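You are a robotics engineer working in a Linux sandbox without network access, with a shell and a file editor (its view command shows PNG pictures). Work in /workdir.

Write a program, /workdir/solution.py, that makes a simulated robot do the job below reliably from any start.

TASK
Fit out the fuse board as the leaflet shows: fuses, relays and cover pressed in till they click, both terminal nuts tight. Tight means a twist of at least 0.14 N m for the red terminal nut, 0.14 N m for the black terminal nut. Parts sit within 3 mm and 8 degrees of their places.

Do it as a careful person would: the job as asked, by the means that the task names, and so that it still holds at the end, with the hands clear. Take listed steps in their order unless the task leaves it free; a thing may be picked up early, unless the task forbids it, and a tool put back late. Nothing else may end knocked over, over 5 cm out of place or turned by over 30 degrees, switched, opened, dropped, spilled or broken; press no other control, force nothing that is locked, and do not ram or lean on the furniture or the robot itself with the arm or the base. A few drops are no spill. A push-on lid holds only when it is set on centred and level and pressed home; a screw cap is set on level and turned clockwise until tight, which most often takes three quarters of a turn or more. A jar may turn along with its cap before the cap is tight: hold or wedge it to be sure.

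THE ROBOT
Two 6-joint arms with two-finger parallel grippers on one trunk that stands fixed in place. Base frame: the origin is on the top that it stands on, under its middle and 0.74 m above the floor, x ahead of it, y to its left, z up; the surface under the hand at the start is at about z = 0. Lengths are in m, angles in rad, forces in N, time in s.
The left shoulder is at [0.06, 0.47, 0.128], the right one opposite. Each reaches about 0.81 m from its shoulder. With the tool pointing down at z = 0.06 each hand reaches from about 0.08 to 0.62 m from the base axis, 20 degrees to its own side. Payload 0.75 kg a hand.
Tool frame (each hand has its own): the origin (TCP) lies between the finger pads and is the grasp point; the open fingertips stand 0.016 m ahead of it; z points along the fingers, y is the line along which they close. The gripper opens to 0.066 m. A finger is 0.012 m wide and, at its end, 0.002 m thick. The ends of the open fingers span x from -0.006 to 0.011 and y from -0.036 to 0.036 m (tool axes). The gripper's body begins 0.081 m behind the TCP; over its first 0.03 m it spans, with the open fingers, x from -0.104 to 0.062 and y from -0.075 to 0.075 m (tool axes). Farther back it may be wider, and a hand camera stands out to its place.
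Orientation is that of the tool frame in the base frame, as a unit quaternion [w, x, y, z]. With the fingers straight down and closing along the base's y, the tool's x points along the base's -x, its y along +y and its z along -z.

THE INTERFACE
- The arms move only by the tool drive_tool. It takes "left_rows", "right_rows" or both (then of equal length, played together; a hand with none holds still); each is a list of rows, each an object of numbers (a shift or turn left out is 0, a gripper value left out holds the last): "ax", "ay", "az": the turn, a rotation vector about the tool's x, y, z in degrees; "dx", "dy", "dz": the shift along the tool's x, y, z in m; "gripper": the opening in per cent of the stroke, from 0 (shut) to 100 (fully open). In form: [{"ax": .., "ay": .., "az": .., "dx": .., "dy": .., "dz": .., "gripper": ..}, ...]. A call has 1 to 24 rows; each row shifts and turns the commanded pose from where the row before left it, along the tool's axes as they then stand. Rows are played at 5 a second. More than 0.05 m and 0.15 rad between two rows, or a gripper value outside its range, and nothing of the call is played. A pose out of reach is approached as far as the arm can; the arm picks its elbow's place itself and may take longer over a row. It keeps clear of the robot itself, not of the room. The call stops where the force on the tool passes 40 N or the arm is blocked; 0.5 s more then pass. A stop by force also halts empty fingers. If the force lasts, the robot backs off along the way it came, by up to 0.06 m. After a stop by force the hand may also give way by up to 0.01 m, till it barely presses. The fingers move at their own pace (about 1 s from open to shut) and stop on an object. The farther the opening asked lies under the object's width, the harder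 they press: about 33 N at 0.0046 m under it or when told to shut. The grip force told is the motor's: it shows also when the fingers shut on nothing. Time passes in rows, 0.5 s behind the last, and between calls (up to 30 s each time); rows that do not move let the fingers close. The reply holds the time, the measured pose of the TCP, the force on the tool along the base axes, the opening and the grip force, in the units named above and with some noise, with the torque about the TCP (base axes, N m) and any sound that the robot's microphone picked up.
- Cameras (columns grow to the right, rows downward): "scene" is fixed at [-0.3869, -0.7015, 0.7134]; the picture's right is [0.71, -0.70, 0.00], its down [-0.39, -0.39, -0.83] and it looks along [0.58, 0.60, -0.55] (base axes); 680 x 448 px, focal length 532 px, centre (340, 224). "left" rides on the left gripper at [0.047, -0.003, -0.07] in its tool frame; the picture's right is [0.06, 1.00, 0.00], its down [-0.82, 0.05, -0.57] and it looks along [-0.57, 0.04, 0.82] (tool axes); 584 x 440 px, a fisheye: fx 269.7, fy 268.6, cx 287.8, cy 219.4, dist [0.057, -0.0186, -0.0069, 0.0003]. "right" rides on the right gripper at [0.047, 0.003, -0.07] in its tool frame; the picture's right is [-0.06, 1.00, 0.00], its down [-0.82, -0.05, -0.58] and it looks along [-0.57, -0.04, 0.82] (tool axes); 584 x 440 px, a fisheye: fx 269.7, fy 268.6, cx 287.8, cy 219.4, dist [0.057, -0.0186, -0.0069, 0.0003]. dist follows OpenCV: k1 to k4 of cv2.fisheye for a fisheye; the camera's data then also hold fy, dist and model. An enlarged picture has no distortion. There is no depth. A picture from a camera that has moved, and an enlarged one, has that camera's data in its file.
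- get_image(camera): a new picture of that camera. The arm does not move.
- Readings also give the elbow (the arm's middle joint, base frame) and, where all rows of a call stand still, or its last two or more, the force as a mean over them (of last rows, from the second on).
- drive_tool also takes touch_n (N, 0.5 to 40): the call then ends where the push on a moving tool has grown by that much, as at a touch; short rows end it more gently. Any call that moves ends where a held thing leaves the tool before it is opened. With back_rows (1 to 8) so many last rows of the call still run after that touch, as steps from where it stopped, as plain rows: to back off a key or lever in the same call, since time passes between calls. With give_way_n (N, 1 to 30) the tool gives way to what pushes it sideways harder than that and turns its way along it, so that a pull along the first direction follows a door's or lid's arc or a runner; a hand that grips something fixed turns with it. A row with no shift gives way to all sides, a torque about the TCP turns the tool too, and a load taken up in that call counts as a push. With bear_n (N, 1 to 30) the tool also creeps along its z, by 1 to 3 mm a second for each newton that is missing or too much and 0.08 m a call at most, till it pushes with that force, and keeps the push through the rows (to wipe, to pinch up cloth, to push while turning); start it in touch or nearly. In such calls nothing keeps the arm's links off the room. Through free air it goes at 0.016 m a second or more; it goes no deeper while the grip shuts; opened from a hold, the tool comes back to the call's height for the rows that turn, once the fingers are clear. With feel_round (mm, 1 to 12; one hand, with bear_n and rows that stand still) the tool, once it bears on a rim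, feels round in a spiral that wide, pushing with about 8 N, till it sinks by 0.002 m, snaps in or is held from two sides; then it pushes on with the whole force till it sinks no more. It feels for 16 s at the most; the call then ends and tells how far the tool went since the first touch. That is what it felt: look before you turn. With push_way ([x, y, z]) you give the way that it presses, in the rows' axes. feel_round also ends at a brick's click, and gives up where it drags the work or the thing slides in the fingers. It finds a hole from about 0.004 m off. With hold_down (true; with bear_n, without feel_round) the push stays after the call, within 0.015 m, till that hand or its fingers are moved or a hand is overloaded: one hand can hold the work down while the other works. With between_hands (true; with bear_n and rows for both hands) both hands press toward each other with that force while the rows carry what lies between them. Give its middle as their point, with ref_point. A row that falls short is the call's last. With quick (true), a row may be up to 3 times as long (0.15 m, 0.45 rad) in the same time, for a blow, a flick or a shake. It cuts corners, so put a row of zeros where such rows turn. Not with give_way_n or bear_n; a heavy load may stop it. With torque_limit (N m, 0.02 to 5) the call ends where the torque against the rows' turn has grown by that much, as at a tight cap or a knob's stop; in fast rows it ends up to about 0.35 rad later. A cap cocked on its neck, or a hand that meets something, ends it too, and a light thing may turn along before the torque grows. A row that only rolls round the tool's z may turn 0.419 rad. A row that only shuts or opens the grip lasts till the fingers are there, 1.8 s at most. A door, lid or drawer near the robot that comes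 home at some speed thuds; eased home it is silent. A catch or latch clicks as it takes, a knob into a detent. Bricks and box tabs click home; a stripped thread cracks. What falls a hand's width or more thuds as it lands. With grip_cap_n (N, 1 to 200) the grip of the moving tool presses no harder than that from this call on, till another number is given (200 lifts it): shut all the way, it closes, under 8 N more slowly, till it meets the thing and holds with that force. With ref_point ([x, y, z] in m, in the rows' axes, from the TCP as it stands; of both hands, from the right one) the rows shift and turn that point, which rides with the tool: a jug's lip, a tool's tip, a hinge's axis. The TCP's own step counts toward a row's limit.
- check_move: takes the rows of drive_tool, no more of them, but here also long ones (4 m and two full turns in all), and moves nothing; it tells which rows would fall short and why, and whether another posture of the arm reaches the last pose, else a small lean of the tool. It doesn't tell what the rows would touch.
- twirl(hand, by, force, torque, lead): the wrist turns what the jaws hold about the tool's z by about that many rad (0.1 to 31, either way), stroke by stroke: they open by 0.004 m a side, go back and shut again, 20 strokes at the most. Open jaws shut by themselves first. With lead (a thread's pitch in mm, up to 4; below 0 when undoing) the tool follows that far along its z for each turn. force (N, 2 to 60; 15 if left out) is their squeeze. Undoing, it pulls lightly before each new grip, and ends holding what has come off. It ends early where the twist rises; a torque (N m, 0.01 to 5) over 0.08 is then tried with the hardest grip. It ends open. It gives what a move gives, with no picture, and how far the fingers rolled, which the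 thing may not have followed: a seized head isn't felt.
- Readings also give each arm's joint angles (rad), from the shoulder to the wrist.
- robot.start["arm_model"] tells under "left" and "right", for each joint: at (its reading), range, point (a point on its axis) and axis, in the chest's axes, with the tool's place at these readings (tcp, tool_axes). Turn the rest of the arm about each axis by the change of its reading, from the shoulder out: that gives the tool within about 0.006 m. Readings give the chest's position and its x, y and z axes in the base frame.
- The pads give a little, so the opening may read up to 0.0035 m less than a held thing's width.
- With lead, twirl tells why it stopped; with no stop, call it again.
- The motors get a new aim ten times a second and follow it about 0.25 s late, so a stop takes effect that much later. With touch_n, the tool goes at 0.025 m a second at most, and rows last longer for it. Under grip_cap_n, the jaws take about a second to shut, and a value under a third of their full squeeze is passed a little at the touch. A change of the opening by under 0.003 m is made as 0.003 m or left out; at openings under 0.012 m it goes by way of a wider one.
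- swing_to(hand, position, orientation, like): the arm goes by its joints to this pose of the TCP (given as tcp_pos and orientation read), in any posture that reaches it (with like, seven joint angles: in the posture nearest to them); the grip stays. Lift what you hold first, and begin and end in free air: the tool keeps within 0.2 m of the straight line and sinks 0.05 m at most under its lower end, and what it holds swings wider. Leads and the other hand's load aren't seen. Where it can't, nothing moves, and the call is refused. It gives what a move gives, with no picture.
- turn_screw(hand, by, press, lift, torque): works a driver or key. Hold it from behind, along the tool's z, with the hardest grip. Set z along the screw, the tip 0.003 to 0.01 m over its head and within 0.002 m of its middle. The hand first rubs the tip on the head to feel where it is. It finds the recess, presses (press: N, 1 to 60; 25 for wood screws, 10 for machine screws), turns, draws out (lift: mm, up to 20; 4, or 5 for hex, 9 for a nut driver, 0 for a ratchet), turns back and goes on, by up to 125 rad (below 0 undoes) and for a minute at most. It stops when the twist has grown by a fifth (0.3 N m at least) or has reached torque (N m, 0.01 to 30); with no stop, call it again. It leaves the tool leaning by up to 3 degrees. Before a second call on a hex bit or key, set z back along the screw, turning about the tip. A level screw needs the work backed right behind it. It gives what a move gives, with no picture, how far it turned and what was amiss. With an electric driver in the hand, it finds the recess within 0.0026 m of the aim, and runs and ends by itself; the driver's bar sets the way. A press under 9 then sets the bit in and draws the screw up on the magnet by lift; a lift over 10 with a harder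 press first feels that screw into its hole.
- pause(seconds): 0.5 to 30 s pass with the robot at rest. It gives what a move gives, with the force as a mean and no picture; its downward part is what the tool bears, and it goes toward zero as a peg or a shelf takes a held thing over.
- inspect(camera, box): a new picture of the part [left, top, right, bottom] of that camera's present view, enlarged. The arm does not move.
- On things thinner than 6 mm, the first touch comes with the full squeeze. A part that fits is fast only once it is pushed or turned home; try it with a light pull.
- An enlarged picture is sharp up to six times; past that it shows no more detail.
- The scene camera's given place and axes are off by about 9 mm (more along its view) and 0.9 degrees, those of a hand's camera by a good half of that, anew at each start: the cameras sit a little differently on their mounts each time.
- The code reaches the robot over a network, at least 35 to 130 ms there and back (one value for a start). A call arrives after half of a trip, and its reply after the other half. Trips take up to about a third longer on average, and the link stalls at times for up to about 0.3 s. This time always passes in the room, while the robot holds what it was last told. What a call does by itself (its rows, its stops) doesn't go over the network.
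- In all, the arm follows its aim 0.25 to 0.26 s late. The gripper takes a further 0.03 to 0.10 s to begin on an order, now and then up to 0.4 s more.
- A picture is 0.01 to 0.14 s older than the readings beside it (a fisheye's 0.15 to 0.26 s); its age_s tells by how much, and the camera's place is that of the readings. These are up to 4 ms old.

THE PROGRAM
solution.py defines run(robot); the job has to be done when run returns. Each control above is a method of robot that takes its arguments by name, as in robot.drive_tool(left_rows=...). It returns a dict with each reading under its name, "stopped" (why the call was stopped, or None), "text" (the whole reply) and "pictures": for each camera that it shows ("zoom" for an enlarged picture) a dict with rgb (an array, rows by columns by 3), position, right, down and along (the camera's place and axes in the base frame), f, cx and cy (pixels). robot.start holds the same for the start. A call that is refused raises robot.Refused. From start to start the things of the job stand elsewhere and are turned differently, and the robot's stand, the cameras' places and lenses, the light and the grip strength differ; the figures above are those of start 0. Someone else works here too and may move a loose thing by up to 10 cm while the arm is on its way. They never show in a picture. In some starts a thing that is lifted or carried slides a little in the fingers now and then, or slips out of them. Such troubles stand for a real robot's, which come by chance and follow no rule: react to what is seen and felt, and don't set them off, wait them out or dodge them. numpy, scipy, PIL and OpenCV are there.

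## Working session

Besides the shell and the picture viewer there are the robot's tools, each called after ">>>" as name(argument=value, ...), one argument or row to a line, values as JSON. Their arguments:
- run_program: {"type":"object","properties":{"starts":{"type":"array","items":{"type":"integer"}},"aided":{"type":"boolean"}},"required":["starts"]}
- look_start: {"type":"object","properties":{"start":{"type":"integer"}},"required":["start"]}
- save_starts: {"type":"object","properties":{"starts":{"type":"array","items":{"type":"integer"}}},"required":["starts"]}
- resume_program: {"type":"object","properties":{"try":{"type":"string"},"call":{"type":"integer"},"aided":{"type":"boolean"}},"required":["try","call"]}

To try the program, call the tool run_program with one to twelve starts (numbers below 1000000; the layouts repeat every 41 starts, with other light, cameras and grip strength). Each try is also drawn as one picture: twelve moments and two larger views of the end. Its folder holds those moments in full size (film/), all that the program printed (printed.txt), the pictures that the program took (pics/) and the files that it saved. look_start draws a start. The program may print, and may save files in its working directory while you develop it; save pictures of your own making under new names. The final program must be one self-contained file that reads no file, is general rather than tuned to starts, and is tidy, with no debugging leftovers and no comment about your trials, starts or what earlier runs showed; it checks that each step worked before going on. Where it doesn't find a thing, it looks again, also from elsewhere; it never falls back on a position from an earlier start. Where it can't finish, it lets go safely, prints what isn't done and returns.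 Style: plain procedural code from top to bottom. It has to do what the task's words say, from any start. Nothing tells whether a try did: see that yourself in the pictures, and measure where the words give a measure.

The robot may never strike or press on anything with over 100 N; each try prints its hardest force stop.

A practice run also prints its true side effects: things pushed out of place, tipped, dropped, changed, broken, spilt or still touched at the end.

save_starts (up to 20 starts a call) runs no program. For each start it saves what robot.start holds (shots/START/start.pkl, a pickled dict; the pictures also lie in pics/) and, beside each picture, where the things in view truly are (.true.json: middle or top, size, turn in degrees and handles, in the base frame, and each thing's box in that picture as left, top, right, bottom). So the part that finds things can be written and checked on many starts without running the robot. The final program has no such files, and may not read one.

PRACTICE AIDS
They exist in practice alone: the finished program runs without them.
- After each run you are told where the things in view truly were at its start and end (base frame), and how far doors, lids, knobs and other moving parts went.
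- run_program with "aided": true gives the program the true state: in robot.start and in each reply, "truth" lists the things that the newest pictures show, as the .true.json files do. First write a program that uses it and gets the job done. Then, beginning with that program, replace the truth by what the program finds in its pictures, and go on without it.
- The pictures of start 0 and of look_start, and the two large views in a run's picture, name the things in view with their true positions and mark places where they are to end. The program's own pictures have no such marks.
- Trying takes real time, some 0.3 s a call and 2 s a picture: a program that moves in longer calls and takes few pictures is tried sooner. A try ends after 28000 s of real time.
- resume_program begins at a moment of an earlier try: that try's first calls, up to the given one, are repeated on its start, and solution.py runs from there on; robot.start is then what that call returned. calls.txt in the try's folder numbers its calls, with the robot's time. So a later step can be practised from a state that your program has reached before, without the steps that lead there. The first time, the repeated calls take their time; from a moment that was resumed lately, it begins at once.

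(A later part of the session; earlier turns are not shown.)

View /workdir/view/b.png

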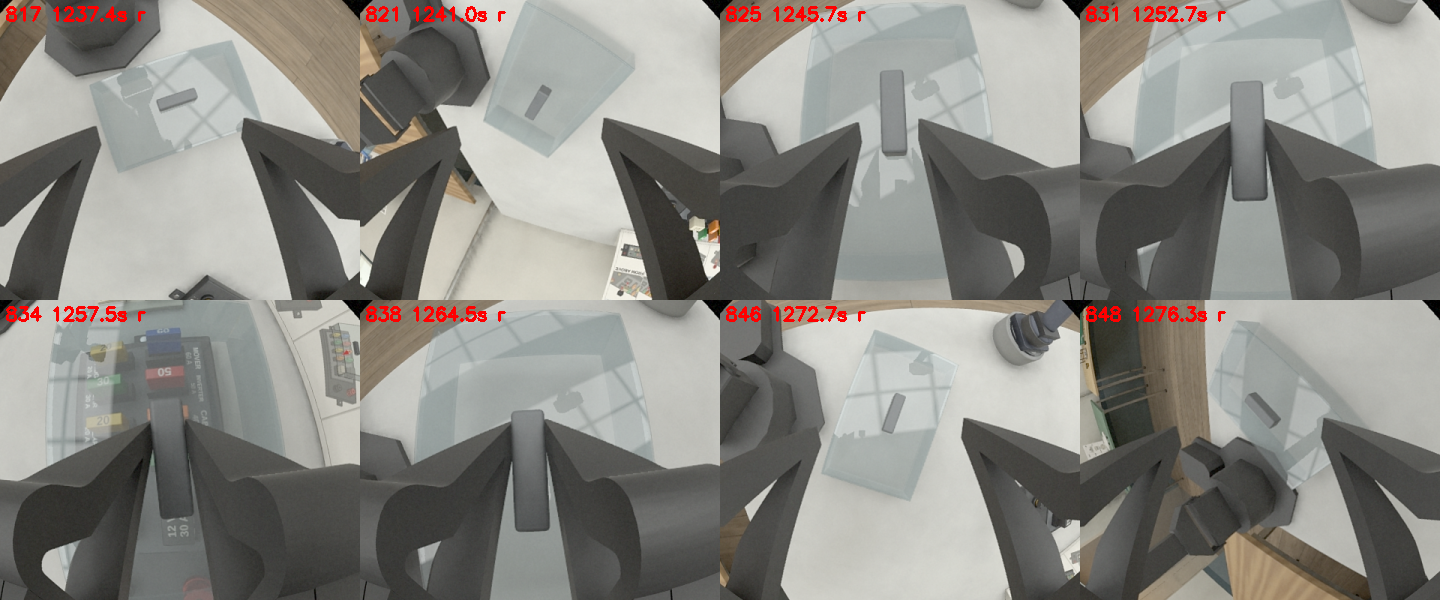

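View /workdir/view/a.png

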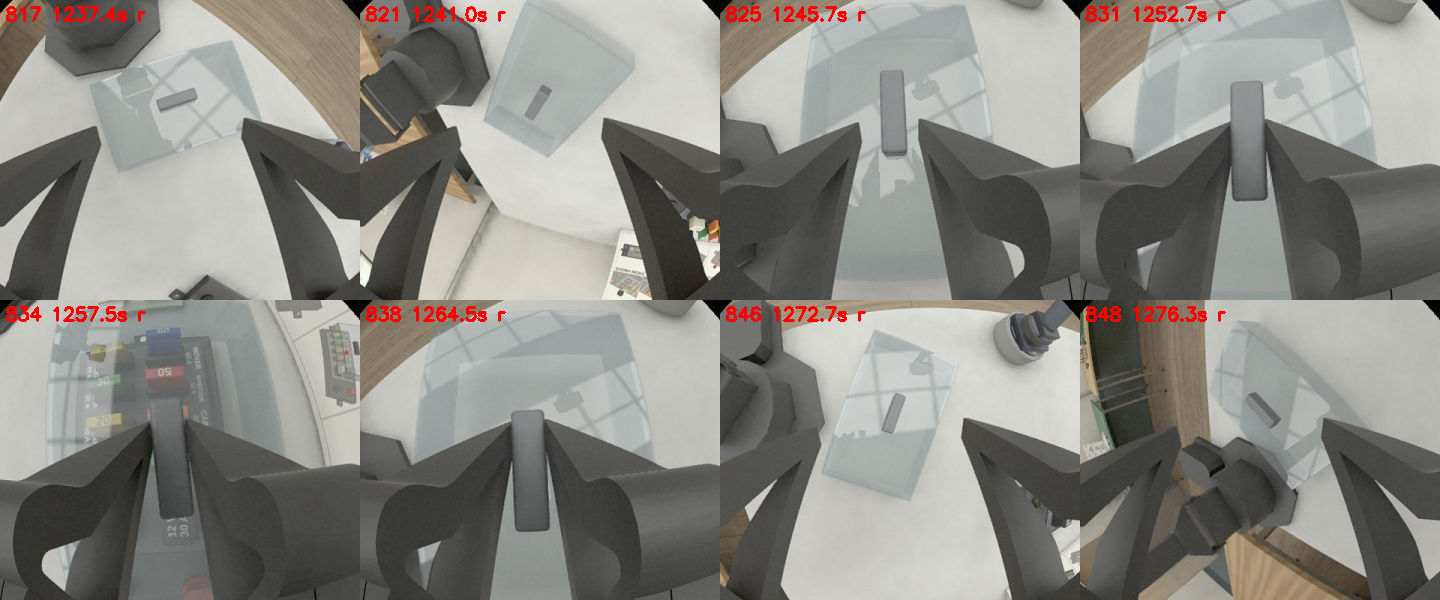

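```bash
cd /workdir; ls; ls -d */ | head -30; ls tries 2>/dev/null | tail -15; cmp solution.py /tmp/final_055.py && echo same; cat dev/ps.py
```

```text
dev
pics
runs
shots
solution.py
src
start0
view
dev/
pics/
runs/
shots/
src/
start0/
view/
same
import sys,glob,cv2,numpy as np
run=sys.argv[1]; F=sorted((f for f in glob.glob(f'/workdir/runs/{run}/pics/*.png') if not f.split('/')[-1].startswith('000')),key=lambda f:int(f.split('/')[-1].split('_')[0]))
L=[l.split() for l in open(f'/workdir/runs/{run}/calls.txt') if 'get_image' in l]
z='-z' in sys.argv; R=[[int(x) for x in (a.split('-')*2)[:2]] for a in sys.argv[2:] if a!='-z']; ims=[]
for l,f in zip(L,F):
    if any(lo<=int(l[0])<=hi for lo,hi in R):
        im=(255*(cv2.imread(f)/255)**.6).astype(np.uint8)
        im=cv2.resize(im[70:240,180:405],None,fx=1.6,fy=1.6,interpolation=cv2.INTER_CUBIC) if z else cv2.resize(im[:400,52:532],None,fx=.75,fy=.75,interpolation=cv2.INTER_AREA)
        cv2.putText(im,f"{l[0]} {l[1]}s {f.split('_')[-1][0]}",(5,20),0,.6,(0,0,255),2); ims.append(im)
while len(ims)%4: ims.append(ims[0]*0)
cv2.imwrite('/workdir/view/a.png',np.vstack([np.hstack(ims[i:i+4]) for i in range(0,len(ims),4)])); print(len(L),len(F),len(ims))
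```

```bash
cd /workdir; ls runs/055_start8203; cat runs/055_start8203/printed.txt; ls runs/055_start8203/film; sed -n 60,215p runs/055_start8203/calls.txt | cut -c1-200
```

```text
calls.txt
film
film.png
pics
printed.txt
solution.py
Setback with the orange fuse: it is not where it was.
Setback with the clear cover: the right arm was stopped: stopped in row 6 (right hand): the force on the tool passed its limit at 41 N (the readings are from after the stop); the commanded pose is now the measured one.
The fuse board is fitted out.
00_0s.png
01_37s.png
02_95s.png
03_147s.png
04_211s.png
05_338s.png
06_466s.png
07_714s.png
08_840s.png
09_984s.png
10_1222s.png
11_1376s.png
60 123.8 s drive_tool
61 125.2 s drive_tool
62 125.3 s get_image
63 127.0 s drive_tool
64 128.2 s drive_tool
65 129.4 s drive_tool
66 130.5 s drive_tool
67 132.5 s drive_tool
68 132.6 s get_image
69 133.6 s check_move
70 139.0 s drive_tool
71 140.6 s drive_tool
72 140.7 s get_image
73 142.2 s drive_tool
74 142.3 s get_image
75 143.7 s drive_tool
76 144.9 s drive_tool
77 146.1 s drive_tool
78 147.3 s drive_tool
79 149.2 s drive_tool
80 150.8 s drive_tool
81 151.8 s drive_tool
82 152.6 s drive_tool
83 153.8 s drive_tool
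84 155.6 s drive_tool
85 157.7 s drive_tool
86 157.8 s get_image
87 162.2 s drive_tool
88 162.3 s get_image
89 167.5 s drive_tool
90 167.6 s get_image
91 169.0 s drive_tool
92 170.3 s drive_tool
93 171.5 s drive_tool
94 172.7 s drive_tool
95 173.9 s drive_tool
96 175.2 s drive_tool
97 176.2 s drive_tool
98 178.0 s drive_tool
99 178.1 s get_image
100 183.8 s drive_tool
101 185.5 s drive_tool
102 185.6 s get_image
103 187.2 s drive_tool
104 187.2 s get_image
105 188.6 s drive_tool
106 189.8 s drive_tool
107 191.1 s drive_tool
108 192.9 s drive_tool
109 194.3 s drive_tool
110 195.3 s drive_tool
111 196.1 s drive_tool
112 197.2 s drive_tool
113 199.0 s drive_tool
114 201.7 s drive_tool
115 201.8 s get_image
116 205.2 s drive_tool
117 205.3 s get_image
118 206.0 s check_move
119 206.1 s check_move
120 206.6 s check_move
121 211.1 s drive_tool
122 211.2 s get_image
123 212.6 s drive_tool
124 213.9 s drive_tool
125 215.1 s drive_tool
126 216.3 s drive_tool
127 217.5 s drive_tool
128 218.5 s drive_tool
129 220.6 s drive_tool
130 220.7 s get_image
131 221.2 s check_move
132 226.6 s drive_tool
133 229.0 s drive_tool
134 229.1 s get_image
135 230.8 s drive_tool
136 230.9 s get_image
137 232.3 s drive_tool
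138 234.1 s drive_tool
139 235.7 s drive_tool
140 236.8 s drive_tool
141 237.8 s drive_tool
142 237.9 s get_image
143 239.1 s drive_tool
144 241.1 s drive_tool
145 246.6 s drive_tool
146 247.8 s drive_tool
147 249.1 s drive_tool
148 250.7 s drive_tool
149 251.9 s drive_tool
150 253.7 s drive_tool
151 254.7 s drive_tool
152 255.8 s drive_tool
153 257.6 s drive_tool
154 259.5 s drive_tool
155 259.6 s get_image
156 263.8 s drive_tool
157 263.9 s get_image
158 265.6 s check_move
159 266.7 s check_move
160 268.7 s check_move
161 272.8 s drive_tool
162 272.9 s get_image
163 274.4 s drive_tool
164 275.6 s drive_tool
165 276.9 s drive_tool
166 278.1 s drive_tool
167 279.9 s drive_tool
168 280.0 s get_image
169 282.1 s drive_tool
170 282.3 s get_image
171 283.9 s drive_tool
172 285.6 s drive_tool
173 287.1 s drive_tool
174 289.0 s drive_tool
175 290.8 s drive_tool
176 290.9 s get_image
177 294.2 s drive_tool
178 294.3 s get_image
179 301.1 s drive_tool
180 304.1 s drive_tool
181 304.2 s get_image
182 305.6 s drive_tool
183 306.9 s drive_tool
184 308.1 s drive_tool
185 309.3 s drive_tool
186 310.5 s drive_tool
187 312.3 s drive_tool
188 312.4 s get_image
189 318.2 s drive_tool
190 320.6 s drive_tool
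191 320.7 s get_image
192 322.2 s drive_tool
193 322.3 s get_image
194 323.7 s drive_tool
195 325.6 s drive_tool
196 327.2 s drive_tool
197 328.2 s drive_tool
198 329.2 s drive_tool
199 329.3 s get_image
200 330.4 s drive_tool
201 332.2 s drive_tool
202 337.8 s drive_tool
203 338.8 s drive_tool
204 340.0 s drive_tool
205 341.6 s drive_tool
206 343.4 s drive_tool
207 344.4 s drive_tool
208 345.4 s drive_tool
209 347.3 s drive_tool
210 349.4 s drive_tool
211 349.6 s get_image
212 353.9 s drive_tool
213 354.1 s get_image
214 356.2 s check_move
215 356.4 s check_move
```

```bash
cd /workdir; wc -l src/*; sed -n 1,700p solution.py
```

```text
   315 src/p1_arms.py
   247 src/p2_edges.py
    74 src/p3_things.py
   145 src/p4_space.py
   220 src/p5_survey.py
   383 src/p6_parts.py
   179 src/p7_plan.py
   322 src/p8_hands.py
   103 src/p9_job.py
  1988 total
"""Fits out the fuse board: fuses, relays, terminal nuts and cover, in the leaflet's order.

The arms' readings are calibrated against the board, which is fixed. Each part is found with the
hand cameras, gripped so that it can be turned upright, measured in the fingers and put in.
Poses are 4 x 4 matrices in the base frame; lengths are in metres unless a name says otherwise.
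"""
from types import SimpleNamespace as Record

import cv2
import numpy as np
from scipy.spatial.transform import Rotation

MM = 0.001
DEG = np.pi / 180
X, Y, Z = 0, 1, 2


class Setback(Exception):
    """A step did not work; it can be tried again after a new look."""


class Lost(Setback):
    """A search of the whole table did not find a part."""


# ---------------------------------------------------------------- poses

def spin(axis, angle):
    angle = np.asarray(angle, float)
    pose = np.tile(np.eye(4), angle.shape + (1, 1))
    i, j = (axis + 1) % 3, (axis + 2) % 3
    pose[..., i, i] = pose[..., j, j] = np.cos(angle)
    pose[..., j, i], pose[..., i, j] = np.sin(angle), -np.sin(angle)
    return pose


def shift(x=0.0, y=0.0, z=0.0):
    pose = np.tile(np.eye(4), np.broadcast(x, y, z).shape + (1, 1))
    pose[..., 0, 3], pose[..., 1, 3], pose[..., 2, 3] = x, y, z
    return pose


def on_table(x, y, yaw):
    return shift(x, y) @ spin(Z, yaw)


def from_twist(twist):
    """The pose of a rotation vector followed by a translation."""
    twist = np.asarray(twist, float)
    pose = shift(twist[..., 3], twist[..., 4], twist[..., 5])
    pose[..., :3, :3] = Rotation.from_rotvec(twist[..., :3]).as_matrix()
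    return pose


def to_twist(pose):
    return np.concatenate([Rotation.from_matrix(pose[..., :3, :3]).as_rotvec(), pose[..., :3, 3]], -1)


def inverse(pose):
    return np.linalg.inv(pose)


def carry(pose, points):
    return points @ np.swapaxes(pose[..., :3, :3], -1, -2) + pose[..., None, :3, 3]


def length(vectors):
    return np.linalg.norm(vectors, axis=-1)


def unit(vectors):
    return vectors / np.maximum(length(vectors), 1e-12)[..., None]


def apart(first, second):
    """Distance and angle between two poses."""
    twist = to_twist(inverse(first) @ second)
    return length(twist[..., 3:]), length(twist[..., :3])


def grid(*axes):
    return [values.ravel() for values in np.meshgrid(*axes, indexing="ij")]


# ---------------------------------------------------------------- kinematics

UPPER_ARM, ELBOW_SET, FOREARM, HAND = 0.30594, 0.1974, 0.3, 0.2
JOINT_LOW = np.array([-2.6, -1.6, 0.3, -2.9, 0.3, -2.95])
JOINT_HIGH = np.array([2.6, 1.12, 2.9, 2.9, 2.12, 2.95])
STIFFNESS = np.array([70.0, 290.0, 230.0, 65.0, 105.0, 30.0])
FRICTION = np.array([2.2, 6.5, 6.3, 2.0, 1.8, 1.0]) * 1e-3
ELBOW_SLACK = np.array([0, 0, 0.015, 0, 0, 0])
STROKE = 0.066

# An arm's errors: joint offsets, sag under gravity, the camera's mount and the arm's foot.
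OFFSETS, SAG, MOUNT, FOOT = slice(0, 6), slice(6, 10), slice(10, 16), slice(16, 22)
ERROR_SPREAD = np.r_[[0.035] * 6, 0.002, 0.003, 0.01, 0.01, [0.008] * 3, 0.004, 0.004, 0.006,
                     [0.003] * 3, 0.003, 0.003, 0.001]
NO_ERRORS = np.zeros(22)


def droop(joints, errors):
    """How far each joint truly is from its reading."""
    _, shoulder, elbow, roll, pitch, _ = np.moveaxis(joints, -1, 0)
    slope = shoulder + elbow
    hand = np.cos(pitch) * np.sin(slope) + np.sin(pitch) * np.cos(roll) * np.cos(slope)
    on_elbow = 3.2 * np.sin(slope) + 0.5 * hand
    loads = [6.0 * np.sin(shoulder + ELBOW_SET) + on_elbow - 4.0, on_elbow - 3.0,
             -0.5 * np.sin(slope) * np.sin(pitch) * np.sin(roll),
             0.5 * (np.cos(slope) * np.sin(pitch) + np.sin(slope) * np.cos(pitch) * np.cos(roll))]
    result = np.zeros_like(joints) + errors[OFFSETS]
    result[..., 1:5] += np.stack(loads, -1) * errors[SAG]
    return result


def link_poses(arm, joints, errors=None):
    """Upper arm, forearm and tool at these joint readings."""
    errors = arm.errors if errors is None else errors
    angles = np.moveaxis(joints + droop(joints, errors), -1, 0)
    upper = arm.shoulder @ from_twist(errors[FOOT]) @ spin(Z, angles[0]) @ spin(Y, angles[1] + ELBOW_SET)
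    fore = upper @ shift(z=UPPER_ARM) @ spin(Y, angles[2] - ELBOW_SET)
    tool = fore @ shift(z=FOREARM) @ spin(Z, angles[3]) @ spin(Y, angles[4]) @ spin(Z, angles[5]) @ shift(z=HAND)
    return upper, fore, tool


def tool_pose(arm, joints=None, errors=None):
    return link_poses(arm, arm.joints if joints is None else joints, errors)[2]


def corner_angle(side, base, opposite):
    """An angle of a triangle; it goes negative where the sides are too short to meet."""
    cosine = (side ** 2 + base ** 2 - opposite ** 2) / (2 * side * base)
    return np.arccos(np.clip(cosine, -1, 1)) - np.arccosh(np.maximum(cosine, 1))


def solve_joints(arm, tool, errors=None):
    """The joint readings that bring the tool to a pose; they pass their limits where it is out of reach."""
    errors = arm.errors if errors is None else errors
    wrist = inverse(arm.shoulder @ from_twist(errors[FOOT])) @ tool @ shift(z=-HAND)
    x, y, z = np.moveaxis(wrist[..., :3, 3], -1, 0)
    span, lean, waist = length(wrist[..., :3, 3]), np.arctan2(np.hypot(x, y), z), np.arctan2(y, x)
    upper, fore = lean - corner_angle(UPPER_ARM, span, FOREARM), lean + corner_angle(FOREARM, span, UPPER_ARM)
    rest = spin(Y, -fore) @ spin(Z, -waist) @ wrist
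    angles = np.stack([waist, upper - ELBOW_SET, fore - upper + ELBOW_SET,
                       np.arctan2(rest[..., 1, 2], rest[..., 0, 2]), np.arccos(np.clip(rest[..., 2, 2], -1, 1)),
                       np.arctan2(rest[..., 2, 1], -rest[..., 2, 0])], -1)
    return angles - droop(angles - errors[OFFSETS], errors)


def joint_room(joints):
    """The distance from the nearest joint limit; negative beyond it."""
    return np.minimum(joints - JOINT_LOW, JOINT_HIGH - joints).min(-1)


def push_lead(arm, joints, force):
    """How far the soft joints must be led for the tool to push with this force."""
    moved = tool_pose(arm, joints + 1e-5 * np.eye(6))[:, :3, 3] - tool_pose(arm, joints)[:3, 3]
    return moved @ force / 1e-5 / STIFFNESS


# ---------------------------------------------------------------- motion

def camera_frame(picture):
    pose = shift(*picture["position"])
    axes = np.array([picture["right"], picture["down"], picture["along"]]).T
    pose[:3, :3] = Rotation.from_matrix(axes).as_matrix()
    return pose


def take_readings(arm, reply):
    w, x, y, z = reply[arm.name + "_orientation"]
    tool = shift(*reply[arm.name + "_tcp_pos"])
    tool[:3, :3] = Rotation.from_quat([x, y, z, w]).as_matrix()
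    arm.joints = solve_joints(arm, tool, NO_ERRORS)
    arm.width = reply[arm.name + "_grip_width"]
    arm.twist = reply[arm.name + "_wrist_torque"][2]
    arm.bearing = reply[arm.name + "_wrist_force"][2]
    arm.stopped = reply["stopped"] or ("out of reach" if "out of reach" in reply["text"] else None)
    arm.sounds.append(str(reply.get("heard", "")))


def make_arm(robot, name, side, sounds):
    arm = Record(robot=robot, name=name, side=side, shoulder=shift(0.06, 0.47 * side, 0.128),
                 rest=np.array([-0.12 * side, -0.75, 1.75, 0, 1.5, 0]), errors=NO_ERRORS.copy(),
                 held=None, in_hand=None, plan=None, sounds=sounds, verdicts={})
    take_readings(arm, robot.start)
    arm.aim = arm.joints
    arm.mount = inverse(tool_pose(arm)) @ camera_frame(robot.start["pictures"][name])
    return arm


def steps_along(arm, path):
    poses = tool_pose(arm, path, NO_ERRORS)
    return to_twist(inverse(poses[:-1]) @ poses[1:])


def as_rows(steps):
    return [dict(zip(("ax", "ay", "az", "dx", "dy", "dz"), map(float, np.r_[step[:3] / DEG, step[3:]]))) for step in steps]


def rows_through(arm, aims, pace):
    """Rows that take the commanded pose from the arm's aim through these joint values."""
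    rows = []
    for start, end in zip([arm.aim, *aims], aims):
        count = 1
        while True:
            steps = steps_along(arm, np.linspace(start, end, count + 1))
            excess = max(length(steps[:, 3:]).max() / (0.047 * pace), length(steps[:, :3]).max() / 0.145,
                         np.abs(end - start).max() / count / 0.16)
            if excess <= 1:
                break
            count = max(count + 1, int(count * excess))
        rows += as_rows(steps)
    return rows


def allowed(arm, route):
    """Whether the robot lets the arm run through these joint values: it keeps the hand well off the arm's foot and the trunk."""
    hands = carry(tool_pose(arm, np.array(route)), np.array([[0, 0, 0], [0, 0, -HAND]]))
    if max(joints[2] for joints in route) < 2.1 and hands[..., 0].min() > 0.1:
        return True
    legs = [np.linspace(start, end, 24 // len(route) + 1)[1:] for start, end in zip([arm.aim, *route], route)]
    rows, key = as_rows(steps_along(arm, np.vstack([arm.aim, *legs]))), np.round([arm.aim, *route], 3).tobytes()
    if key not in arm.verdicts:
        try:
            arm.verdicts[key] = "fall short" not in arm.robot.check_move(**{arm.name + "_rows": rows})["text"]
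        except arm.robot.Refused:
            arm.verdicts[key] = False
    return arm.verdicts[key]


def drive(arm, aims, opening=None, pace=1.0, **options):
    """Command a list of joint values. Tells whether the arm got through without a stop."""
    rows = rows_through(arm, aims, pace)
    if opening is not None:
        rows[0]["gripper"] = float(np.clip(100 * opening / STROKE, 0, 100))
    for first in range(0, len(rows), 24):
        take_readings(arm, arm.robot.drive_tool(**{arm.name + "_rows": rows[first:first + 24]}, **options))
        if arm.stopped:
            arm.aim = arm.joints
            return False
    arm.aim = aims[-1]
    return True


def led_aims(arm, path):
    """The commands that take the joints along a path against their friction."""
    pull, aims = np.zeros(6), []
    for joints, step in zip(path, np.diff([arm.joints, *path], axis=0)):
        pull = np.clip(pull + step / 0.0015, -1, 1)
        load = 6.0 * np.sin(joints[1] + ELBOW_SET) + 3.2 * np.sin(joints[1] + joints[2])
        aims.append(joints + pull * (FRICTION + 0.001 * abs(load) * np.eye(6)[1]))
    return aims


def follow(arm, path, opening=None, pace=1.0, in_air=True):
    """Run along joint readings and come to rest at the last, with the friction's lead taken off.

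    The commanded pose drifts, so in free air the readings tell where it has got to.
    """
    aims = led_aims(arm, path)
    last_step = aims[-1] - (aims[-2] if len(aims) > 1 else arm.aim)
    if np.abs(last_step).max() > 0.06:
        aims.insert(-1, aims[-1] - last_step * 0.03 / np.abs(last_step).max())
    if not drive(arm, aims + [aims[-1], path[-1]], opening, pace):
        if arm.stopped != "out of reach" or apart(tool_pose(arm), tool_pose(arm, path[-1]))[0] > 0.005:
            raise Setback(f"the {arm.name} arm was stopped: {arm.stopped}")
    if in_air:
        arm.aim = arm.joints + np.clip(0.2 * (path[-1] - arm.joints), -FRICTION / 2, FRICTION / 2)


def straight(arm, goal, step=0.012):
    """Joint readings along the straight way of the tool to a pose."""
    start = tool_pose(arm)
    twist = to_twist(inverse(start) @ goal)
    count = int(max(length(twist[3:]) / step, length(twist[:3]) / 0.1)) + 1
    path = solve_joints(arm, start @ from_twist(np.arange(1, count + 1)[:, None] / count * twist))
    if joint_room(path).min() < -0.07:
        raise Setback(f"the {arm.name} arm cannot reach there")
    return path


def glide(arm, goal, opening=None, tolerance=np.inf):
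    """Move the tool straight and correct its place to within a tolerance; where it bears on something, stop pushing."""
    for slack in (1, 1, 1.3, 1.7, 2.2, 3):
        follow(arm, straight(arm, goal), opening)
        tool = tool_pose(arm)
        if arm.bearing > 8 and tool[2, 3] > goal[2, 3] + MM:
            drive(arm, [arm.aim + push_lead(arm, arm.joints, np.array([0, 0, arm.bearing]))])
            arm.aim = arm.joints
            return
        if length((goal - tool)[:3, 3] * [1, 1, 0.6]) < slack * tolerance:
            return
        if apart(tool, goal)[1] < 0.6 * DEG:
            goal = shift(*(goal - tool)[:3, 3]) @ tool


def rise(arm, height):
    """Lift the tool straight up or, where the arm is too stretched for that, from the shoulder."""
    goal = shift(z=height) @ tool_pose(arm)
    if joint_room(solve_joints(arm, goal)) > -0.05:
        glide(arm, goal)
    else:
        follow(arm, [arm.joints - 2 * height * np.eye(6)[1]])


def creep(arm, goal):
    """Move the tool slowly and straight where it may be in touch with something."""
    follow(arm, straight(arm, goal, step=0.003), in_air=False)


def set_fingers(arm, opening, squeeze=200):
    reply = arm.robot.drive_tool(**{arm.name + "_rows": [{"gripper": float(100 * opening / STROKE)}]},
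                                 grip_cap_n=squeeze)
    take_readings(arm, reply)


# ---------------------------------------------------------------- cameras

def project(lens, points):
    """Pixels of points given in the fisheye camera's frame."""
    radius = np.maximum(np.hypot(points[..., 0], points[..., 1]), 1e-9)
    angle = np.minimum(np.arctan2(radius, points[..., 2]), 1.45)
    scale = angle * np.polyval(lens.bend, angle ** 2) / radius
    return lens.centre + lens.focal * points[..., :2] * scale[..., None]


def sight_rays(lens, pixels):
    flat = (pixels - lens.centre) / lens.focal
    angle = radius = np.maximum(length(flat), 1e-9)
    for _ in range(8):
        angle = np.minimum(radius / np.polyval(lens.bend, angle ** 2), 1.45)
    return np.concatenate([flat * (np.sin(angle) / radius)[..., None], np.cos(angle)[..., None]], -1)


def camera_pose(arm, joints, errors=None):
    errors = arm.errors if errors is None else errors
    return tool_pose(arm, joints, errors) @ arm.mount @ from_twist(errors[MOUNT])


def pixels_of(view, points):
    return project(view.lens, carry(inverse(view.pose), points))


def point_at_height(view, pixels, height):
    rays = sight_rays(view.lens, np.asarray(pixels, float)) @ view.pose[:3, :3].T
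    return view.pose[:3, 3] + rays * ((height - view.pose[2, 3]) / np.minimum(rays[..., 2:], -1e-3))


def sample(image, pixels):
    pixels = np.asarray(pixels, np.float32)
    values = cv2.remap(image, pixels.reshape(len(pixels), -1, 2), None, cv2.INTER_LINEAR)
    return values.reshape(pixels.shape[:-1] + image.shape[2:])


def blur(image, sigma):
    return cv2.GaussianBlur(image, (0, 0), sigma)


def grown(mask, pixels):
    return cv2.dilate(mask.astype(np.uint8), cv2.getStructuringElement(cv2.MORPH_ELLIPSE, (2 * pixels + 1,) * 2)) > 0


def closed(mask, pixels):
    return ~grown(~grown(mask, pixels), pixels)


def opened(mask, pixels):
< truncated lines 379-470 >
...s, so that its outline is not used."""
    return Record(edges=np.vstack(edges), solids=np.reshape(solids, (-1, 2, 3)), rounding=rounding, grazing=grazing)


def finger_model(width):
    """The outlines of both fingers as their hand's camera sees them."""
    lines = [([-0.3, -0.2, 16.3], [-17.2, 4.7, -28.7], [-0.5, -1, 0], 2.5), ([0.7, 0, 16.3], [8.4, 0, 16.3], [0, -1, 0], 1.2),
             ([9.42, 0, 16.3], [15.85, 14.35, -15.7], [1, 1, 0], 2.0)]
    samples = []
    for mirror in ([1, -1, 1], [1, 1, 1]):
        for start, end, outward, step in lines:
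            start, end = (np.array([start, end]) * MM + [0, width / 2, 0]) * mirror
            out = unit(np.cross(end - start, [0.047, 0, -0.069] - start))
            out *= np.sign(out @ np.multiply(outward, mirror))
            toward = np.cross(out, unit(end - start))
            toward *= np.sign(toward @ ([0.047, 0, -0.069] - start))
            samples += edge_samples(start, end, unit(out + toward), unit(out - toward), (1, 0), step * MM)
    return make_model([samples])


def hidden_by(solids, points, eye):
    toward = unit(eye - points) + 1e-9
    crossings = (solids[None] - (points + toward * 1.2 * MM)[:, None, None]) / toward[:, None, None]
    return (crossings.max(2).min(2) > np.maximum(crossings.min(2).max(2), 0)).any(1)


def visible_edges(model, pose, view, free):
    """The edge points in sight: pixels, directions across them, their signs, and how they move with the pose."""
    seen = inverse(view.pose) @ pose
    eye = inverse(seen)[:3, 3]
    points, along, first, second, signs = np.split(model.edges, [3, 6, 9, 12], 1)
    facing = [(unit(eye - points) * face).sum(1) for face in (first, second)]
    outline = (facing[0] > 0) != (facing[1] > 0)
    sign = np.where(outline, signs[:, 0] * (np.maximum(*facing) > model.grazing), signs[:, 1] * (np.minimum(*facing) > 0.25))
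    pixels = project(view.lens, carry(seen, points))
    keep = (sign != 0) & (sample(free, pixels) > 0.99) & (pixels > 4).all(1) & (pixels < np.array(free.shape[::-1]) - 5).all(1)
    keep[keep] = ~hidden_by(model.solids, points[keep], eye)
    away = np.where(outline[:, None], second + first, second - first)[keep]
    points, pixels = points[keep], pixels[keep]
    motion = np.stack([project(view.lens, carry(seen, points + 1e-6 * e)) - pixels for e in np.eye(3)], -1) / 1e-6
    across = unit(np.einsum("nij,nj->ni", motion, along[keep]))[:, ::-1] * [1, -1]
    across *= np.sign(np.einsum("ni,nij,nj->n", across, motion, away))[:, None]
    slope = np.einsum("ni,nij->nj", across, motion)
    pixels = pixels + across * (model.rounding * outline[keep] * length(slope))[:, None]
    return Record(pixels=pixels, across=across, sign=sign[keep], outline=outline[keep],
                  slopes=np.c_[np.cross(points, slope), slope])


def edge_offsets(image, edges, reach, faintest):
    """How far the picture's edge lies from each edge point, in pixels; NaN where there is none."""
    if len(edges.pixels) == 0:
        return np.zeros(0)
    steps = np.arange(-reach - 1, reach + 1.1, 0.5)
    line = edges.pixels[:, None] + steps[:, None] * edges.across[:, None]
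    along = edges.across[:, None, ::-1] * [1, -1]
    profile = sum(sample(image, line + k * along) for k in (-1.2, 0, 1.2)) / 3
    rise = profile[:, 2:] - profile[:, :-2]
    rise = length(rise) if rise.ndim == 3 else rise * edges.sign[:, None]
    peak = (rise[:, 1:-1] >= rise[:, :-2]) & (rise[:, 1:-1] > rise[:, 2:]) & (rise[:, 1:-1] > faintest)
    merit = peak * np.sqrt(np.abs(rise[:, 1:-1])) * np.exp(-(steps[2:-2] / reach) ** 2)
    rows, best = np.arange(len(rise)), merit.argmax(1)
    left, middle, right = (rise[rows, best + k] for k in range(3))
    offsets = steps[best + 2] + 0.25 * (left - right) / np.minimum(left - 2 * middle + right, -1e-9)
    return np.where(peak.any(1), offsets, np.nan)


def fit_edges(model, pose, shots, reaches, spread, faintest=0.03, axes=None):
    """Fit a model to (view, image, free mask) shots. spread: how far the pose may go, as a twist in some pose's axes."""
    turn = np.eye(6) if axes is None else np.kron(np.eye(2), (inverse(axes) @ pose)[:3, :3])
    start, prior = pose, turn.T / np.square(spread) @ turn
    for reach in reaches:
        found = [visible_edges(model, pose, view, free) for view, _, free in shots]
        offsets = np.concatenate([edge_offsets(shot[1], edges, reach, faintest) for shot, edges in zip(shots, found)])
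        slopes = np.vstack([edges.slopes for edges in found])[np.isfinite(offsets)]
        total, offsets = len(offsets), offsets[np.isfinite(offsets)]
        gone, step = to_twist(inverse(start) @ pose), np.zeros(6)
        for _ in range(4):
            weights = 1 / (1 + ((offsets - slopes @ step) / max(0.5, reach / 4)) ** 2) / (0.3 + reach / 4) ** 2
            knowledge = slopes.T * weights @ slopes
            step = np.linalg.solve(knowledge + prior, slopes.T * weights @ offsets - prior @ gone)
        pose = pose @ from_twist(step)
    matched = int((np.abs(offsets - slopes @ step) < 0.7).sum())
    return Record(pose=pose, knowledge=knowledge, matched=matched, share=matched / max(total, 1))


def search_edges(model, guesses, shot, reach, count=3):
    """Slide each guessed pose over the picture; return the few poses whose edges then lie best."""
    view, image, free = shot
    soft = blur(image, 2.0)
    gradients = [cv2.Sobel(soft, -1, *order) / 8 * free for order in ((1, 0), (0, 1))]
    moves = np.stack(grid(*[np.arange(-reach, reach + 1, 2.0)] * 2), -1)
    results = []
    for guess in guesses:
        edges = visible_edges(model, guess, view, np.ones_like(free))
        some = slice(None, None, len(edges.pixels) // 120 + 1)
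        spots, across = edges.pixels[some] + moves[:, None], (edges.across * edges.sign[:, None])[some]
        if len(across):
            rise = sample(gradients[0], spots) * across[:, 0] + sample(gradients[1], spots) * across[:, 1]
            scores = np.clip(rise, -0.06, 0.06).mean(1)
            before, after = sight_rays(view.lens, edges.pixels.mean(0) + np.array([[0, 0], moves[scores.argmax()]]))
            turn = from_twist(np.r_[np.cross(before, after), 0, 0, 0])
            results.append((scores.max(), view.pose @ turn @ inverse(view.pose) @ guess))
    return [pose for _, pose in sorted(results, key=lambda result: -result[0])[:count]]


# ---------------------------------------------------------------- the things of the job
# The board's frame has its origin on the table under the board's middle, x toward the studs
# and y toward the back row. Sizes are in millimetres.

SLOTS = [(-106 + 33 * column, row) for row in (24, -24) for column in range(4)]
SOCKETS = [(40, -26), (40, 26)]
STUDS = [(110, -36), (110, 36)]
BOARD_BASE = box(0, 0, 139.6, 71.5, 0, 17.9)
BOARD_TABS = [box(side * 150.7, 0, 11.1, 11.9, 0, 3.9) for side in (-1, 1)]
HOUSINGS = ([box(x, y, 6.58, 17.9, 26, 38.45) for x, y in SLOTS]
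            + [box(x, y, 17.55, 14.6, 26, 41.4) for x, y in SOCKETS])
BOARD = make_model(
    [box_edges(solid, bottom=(0, 0), sides=(0, 0), step_mm=5) for solid in [BOARD_BASE, *BOARD_TABS]]
    + [box_edges(solid, top=(1, -1), sides=(0, 0), step_mm=3.2) for solid in HOUSINGS]
    + [box_edges(solid, top=(-1, crease), bottom=(0, 0), sides=(0, 0), step_mm=step) for solid, crease, step in
       [(box(-28, 0, 100, 60, 20, 24), 0, 5), (box(131.7, -18.1, 5, 2.5, 17, 17.9), -1, 2.5)]]
    + [prism_edges(circle(*stud, radius), 20, top, top=(-1, crease), bottom=(0, 0), sides=(0, 0))
       for stud, radius, top, crease in [(STUDS[0], 8.05, 29.4, -1), (STUDS[1], 13.1, 26.9, 0)]],
    [BOARD_BASE, *HOUSINGS])
BOARD_OUTLINE = make_model([box_edges(BOARD_BASE, step_mm=5)] + [box_edges(solid, step_mm=12) for solid in HOUSINGS],
                           BOARD.solids)
STUD_SOLIDS = [box(x, y, half, half, 0, top) for x, y in STUDS for half, top in ((13, 29.5), (3, 43))]
BOARD_SOLIDS = [box(0, 0, 140, 72, 0, 20), box(-28, 0, 100, 60, 0, 26), box(0, 0, 162, 12, 0, 4.5), *HOUSINGS,
                box(0, 0, 155, 4, 0, 7), *STUD_SOLIDS]
RACK_SOLIDS = [box(-280, -10, 75, 60, 0, 8)] + [box(-332.5 + 35 * column, row, 6.6, 18.1, 0, 21) for column in range(4) for row in (20, -40)]

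# The leaflet's frame has its origin under the sheet's middle and y pointing away from the reader.
LEAFLET_SHEET = shift(y=-0.0965) @ spin(X, 63.2 * DEG)
LEAFLET_FACE = box(0, 150, 215, 152, 0, 0)
LEAFLET_SOLID = box(0, 150, 215, 155, -150, 2)


def rectangle(half_x, half_y):
    return np.array([(-half_x, -half_y), (half_x, -half_y), (half_x, half_y), (-half_x, half_y)])


def make_kind(name, core, half_height, rounding, legs, **more):
    """A kind of part, in a frame at the middle of the body that is gripped, with z up as it sits on the board.

    core and half_height: the body without its rounded edges; legs: boxes for the rest of the part.
    rest: its pose on the table; ends: the turns that leave its body looking the same;
    entry, catch, dip: the heights over its seat at which it meets the board, above which it counts as
    caught on a rim, and to which it is lowered before it is pressed.
    """
    hull = np.vstack([np.c_[core, np.full(len(core), z)] for z in (-half_height, half_height)]) * MM
    half = hull.max(0) + rounding * MM
    solids = [np.array([-half, half]), *legs]
    skin = [np.stack(grid(*[np.linspace(low, high, int((high - low) / 0.02) + 2) for low, high in solid.T]), -1) for solid in solids]
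    lying = [shift(z=half[0]) @ spin(Y, 90 * DEG)] if name in ("relay", "terminal nut") else []
    return Record(name=name, rests=[more["rest"], *lying], half=half, hull=hull, solids=solids, skin=np.vstack(skin), **more,
                  model=make_model([prism_edges(core, -half_height, half_height, step_mm=1.5)], (), rounding * MM, 0.4 * (name == "fuse")),
                  legs=make_model([box_edges(leg, step_mm=1.5) for leg in legs], solids[:1]))


BLADE_Y, COLLAR_HEIGHT = 8, 4 * MM
FUSE = make_kind("fuse", rectangle(3.2, 13.2), 9.2, 1.3, [box(0, y, 0.4, 4, -23.5, -10.5) for y in (-BLADE_Y, BLADE_Y)],
                 rest=shift(z=4.5 * MM) @ spin(Y, 90 * DEG), ends=spin(Y, np.arange(2) * np.pi), entry=12.5 * MM, catch=10.3 * MM, dip=4 * MM)
RELAY = make_kind("relay", rectangle(13.2, 10.2), 12.2, 0.8, [box(0, 0, 10.7, 9.3, -23, -13)],
                  rest=shift(z=23 * MM), ends=spin(Y, np.arange(4) * np.pi / 2), entry=15.5 * MM, catch=2 * MM, dip=-MM)
NUT = make_kind("terminal nut", circle(0, 0, 11.1), 5.3, 0.7, [box(0, 0, 7, 7, -10, -6)],
                rest=shift(z=10 * MM), ends=spin(Y, np.arange(2) * np.pi), entry=13.1 * MM, catch=9.5 * MM, dip=6.5 * MM)
COVER = make_kind("cover", rectangle(23.5, 5.5), 6.5, 1.5, [box(0, 0, 103.5, 63.5, -57, -8)],
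                  rest=shift(z=57 * MM), ends=spin(Y, np.zeros(1)), entry=6 * MM, catch=3 * MM, dip=0)
NUT_HOLE = make_model([prism_edges(circle(0, 0, 3.2), 5, 6, top=(1, 1), bottom=(0, 0), sides=(0, 0))])
COVER.model = make_model([box_edges(COVER.solids[1], step_mm=3)])

# What the leaflet asks for, in its order: colour, kind and seat on the board.
FUSE_COLOURS = ["blue", "red", "orange", "green", "yellow", "green", "yellow", "orange"]
STEPS = ([(colour, FUSE, (*slot, 49.2)) for colour, slot in zip(FUSE_COLOURS, SLOTS)]
         + [(colour, RELAY, (*socket, 49)) for colour, socket in zip(("cream", "black"), SOCKETS)]
         + [(colour, NUT, (*stud, 39.4)) for colour, stud in zip(("black", "red"), STUDS)]
         + [("clear", COVER, (-28, 0, 77))])


# ---------------------------------------------------------------- room to move

def spheres(x, y, z, radius):
    return np.stack(grid(x, y, z, [radius]), -1) * MM


HAND_BODY = np.vstack([
    spheres([-13, 13], np.linspace(-65, 65, 9), [-93], 15), spheres([-84, -62, -40], [-8, 8], [-110], 24),
    spheres([-70], [0], [-140], 30), spheres([50], [-6, 6], [-84], 17), spheres([0], [0], [-135, -165, -200], 45)])
HAND_CORNERS = np.array([[-0.084, 0, -0.11], [-0.07, 0, -0.14], [0, 0.065, -0.093], [0, -0.065, -0.093]])
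FOREARM_BODY = spheres([0], [0], np.linspace(0, 260, 7), 42)
FOOT_PLATE = box(0, 0, 102, 42.3, -128, -118)


def finger_spheres(width):
    tips = finger_points(width, np.array([0, 3, 6, 10, 14, 19, 24, 30]) * MM, np.linspace(0, 1, 5))
    roots = finger_points(width, np.arange(38, 80, 9) * MM, np.linspace(0, 1, 5))
    return np.vstack([np.c_[points, np.full(len(points), radius)]
                      for group, radius in ((tips, 0), (roots, 5 * MM)) for points in group])


def obstacle(pose, solid, rounding=0.0):
    middle = pose @ shift(*solid.mean(0))
    half = (solid[1] - solid[0]) / 2
    return Record(inward=inverse(middle), half=half, rounding=rounding, middle=middle[:3, 3],
                  reach=np.abs(middle[:3, :3]) @ half + rounding + 0.04)


def foot_plates(arm):
    """The four poses of the strips that make up an arm's eight-sided foot."""
    return arm.shoulder @ from_twist(arm.errors[FOOT]) @ spin(Z, np.arange(4) * 45 * DEG)


def obstacles_for(job, arm, ignore=None, planning=False):
    """All that an arm must keep clear of. Plans reckon with the other arm at rest."""
    other = job.arms[1] if arm is job.arms[0] else job.arms[0]
    upper, fore, tool = link_poses(other, other.rest if planning else other.joints)
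    found = [obstacle(upper, box(0, 0, 0, 0, 0, 306), 0.06), obstacle(fore, box(0, 0, 0, 0, 0, 300), 0.06),
             obstacle(tool, box(-20, 0, 80, 70, -200, 0), 0.03),
             obstacle(np.eye(4), box(0, 0, 0, 0, 0, 900), 0.028), obstacle(np.eye(4), box(0, 0, 22, 22, 0, 60), 0.028),
             obstacle(arm.shoulder, box(-50, 0, 75, 25, -128, 0), 0.05)]
    found += [obstacle(pose, FOOT_PLATE, 0.003) for pose in foot_plates(arm)]
    found += [obstacle(pose, solid) for pose, solids in job.fixtures.values() for solid in solids]
    return found + [obstacle(part.pose, solid) for part in job.parts
                    if part.pose is not None and part is not ignore and part is not arm.held
                    for solid in part.kind.solids]


def gaps(centres, radii, obstacles, floor=0.0):
    """The least distance of each set of spheres from the table and the obstacles, up to 4 cm."""
    points, sizes = centres.reshape(-1, 3), np.broadcast_to(radii, centres.shape[:-1]).ravel()
    gap = np.minimum(points[:, 2] - sizes - floor, 0.04)
    low, high = points.min(0) - sizes.max(), points.max(0) + sizes.max()
    x, y, z = np.ascontiguousarray(points.T)
    for thing in obstacles:
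        if (thing.middle + thing.reach < low).any() or (thing.middle - thing.reach > high).any():
            continue
        near = np.flatnonzero(z - sizes < thing.middle[2] + thing.reach[2])
        near = near[(np.abs(x[near] - thing.middle[0]) < thing.reach[0] + sizes[near])
                    & (np.abs(y[near] - thing.middle[1]) < thing.reach[1] + sizes[near])]
        beyond = np.abs(carry(thing.inward, points[near])) - thing.half
        distance = length(np.maximum(beyond, 0)) + np.minimum(beyond.max(1), 0)
```

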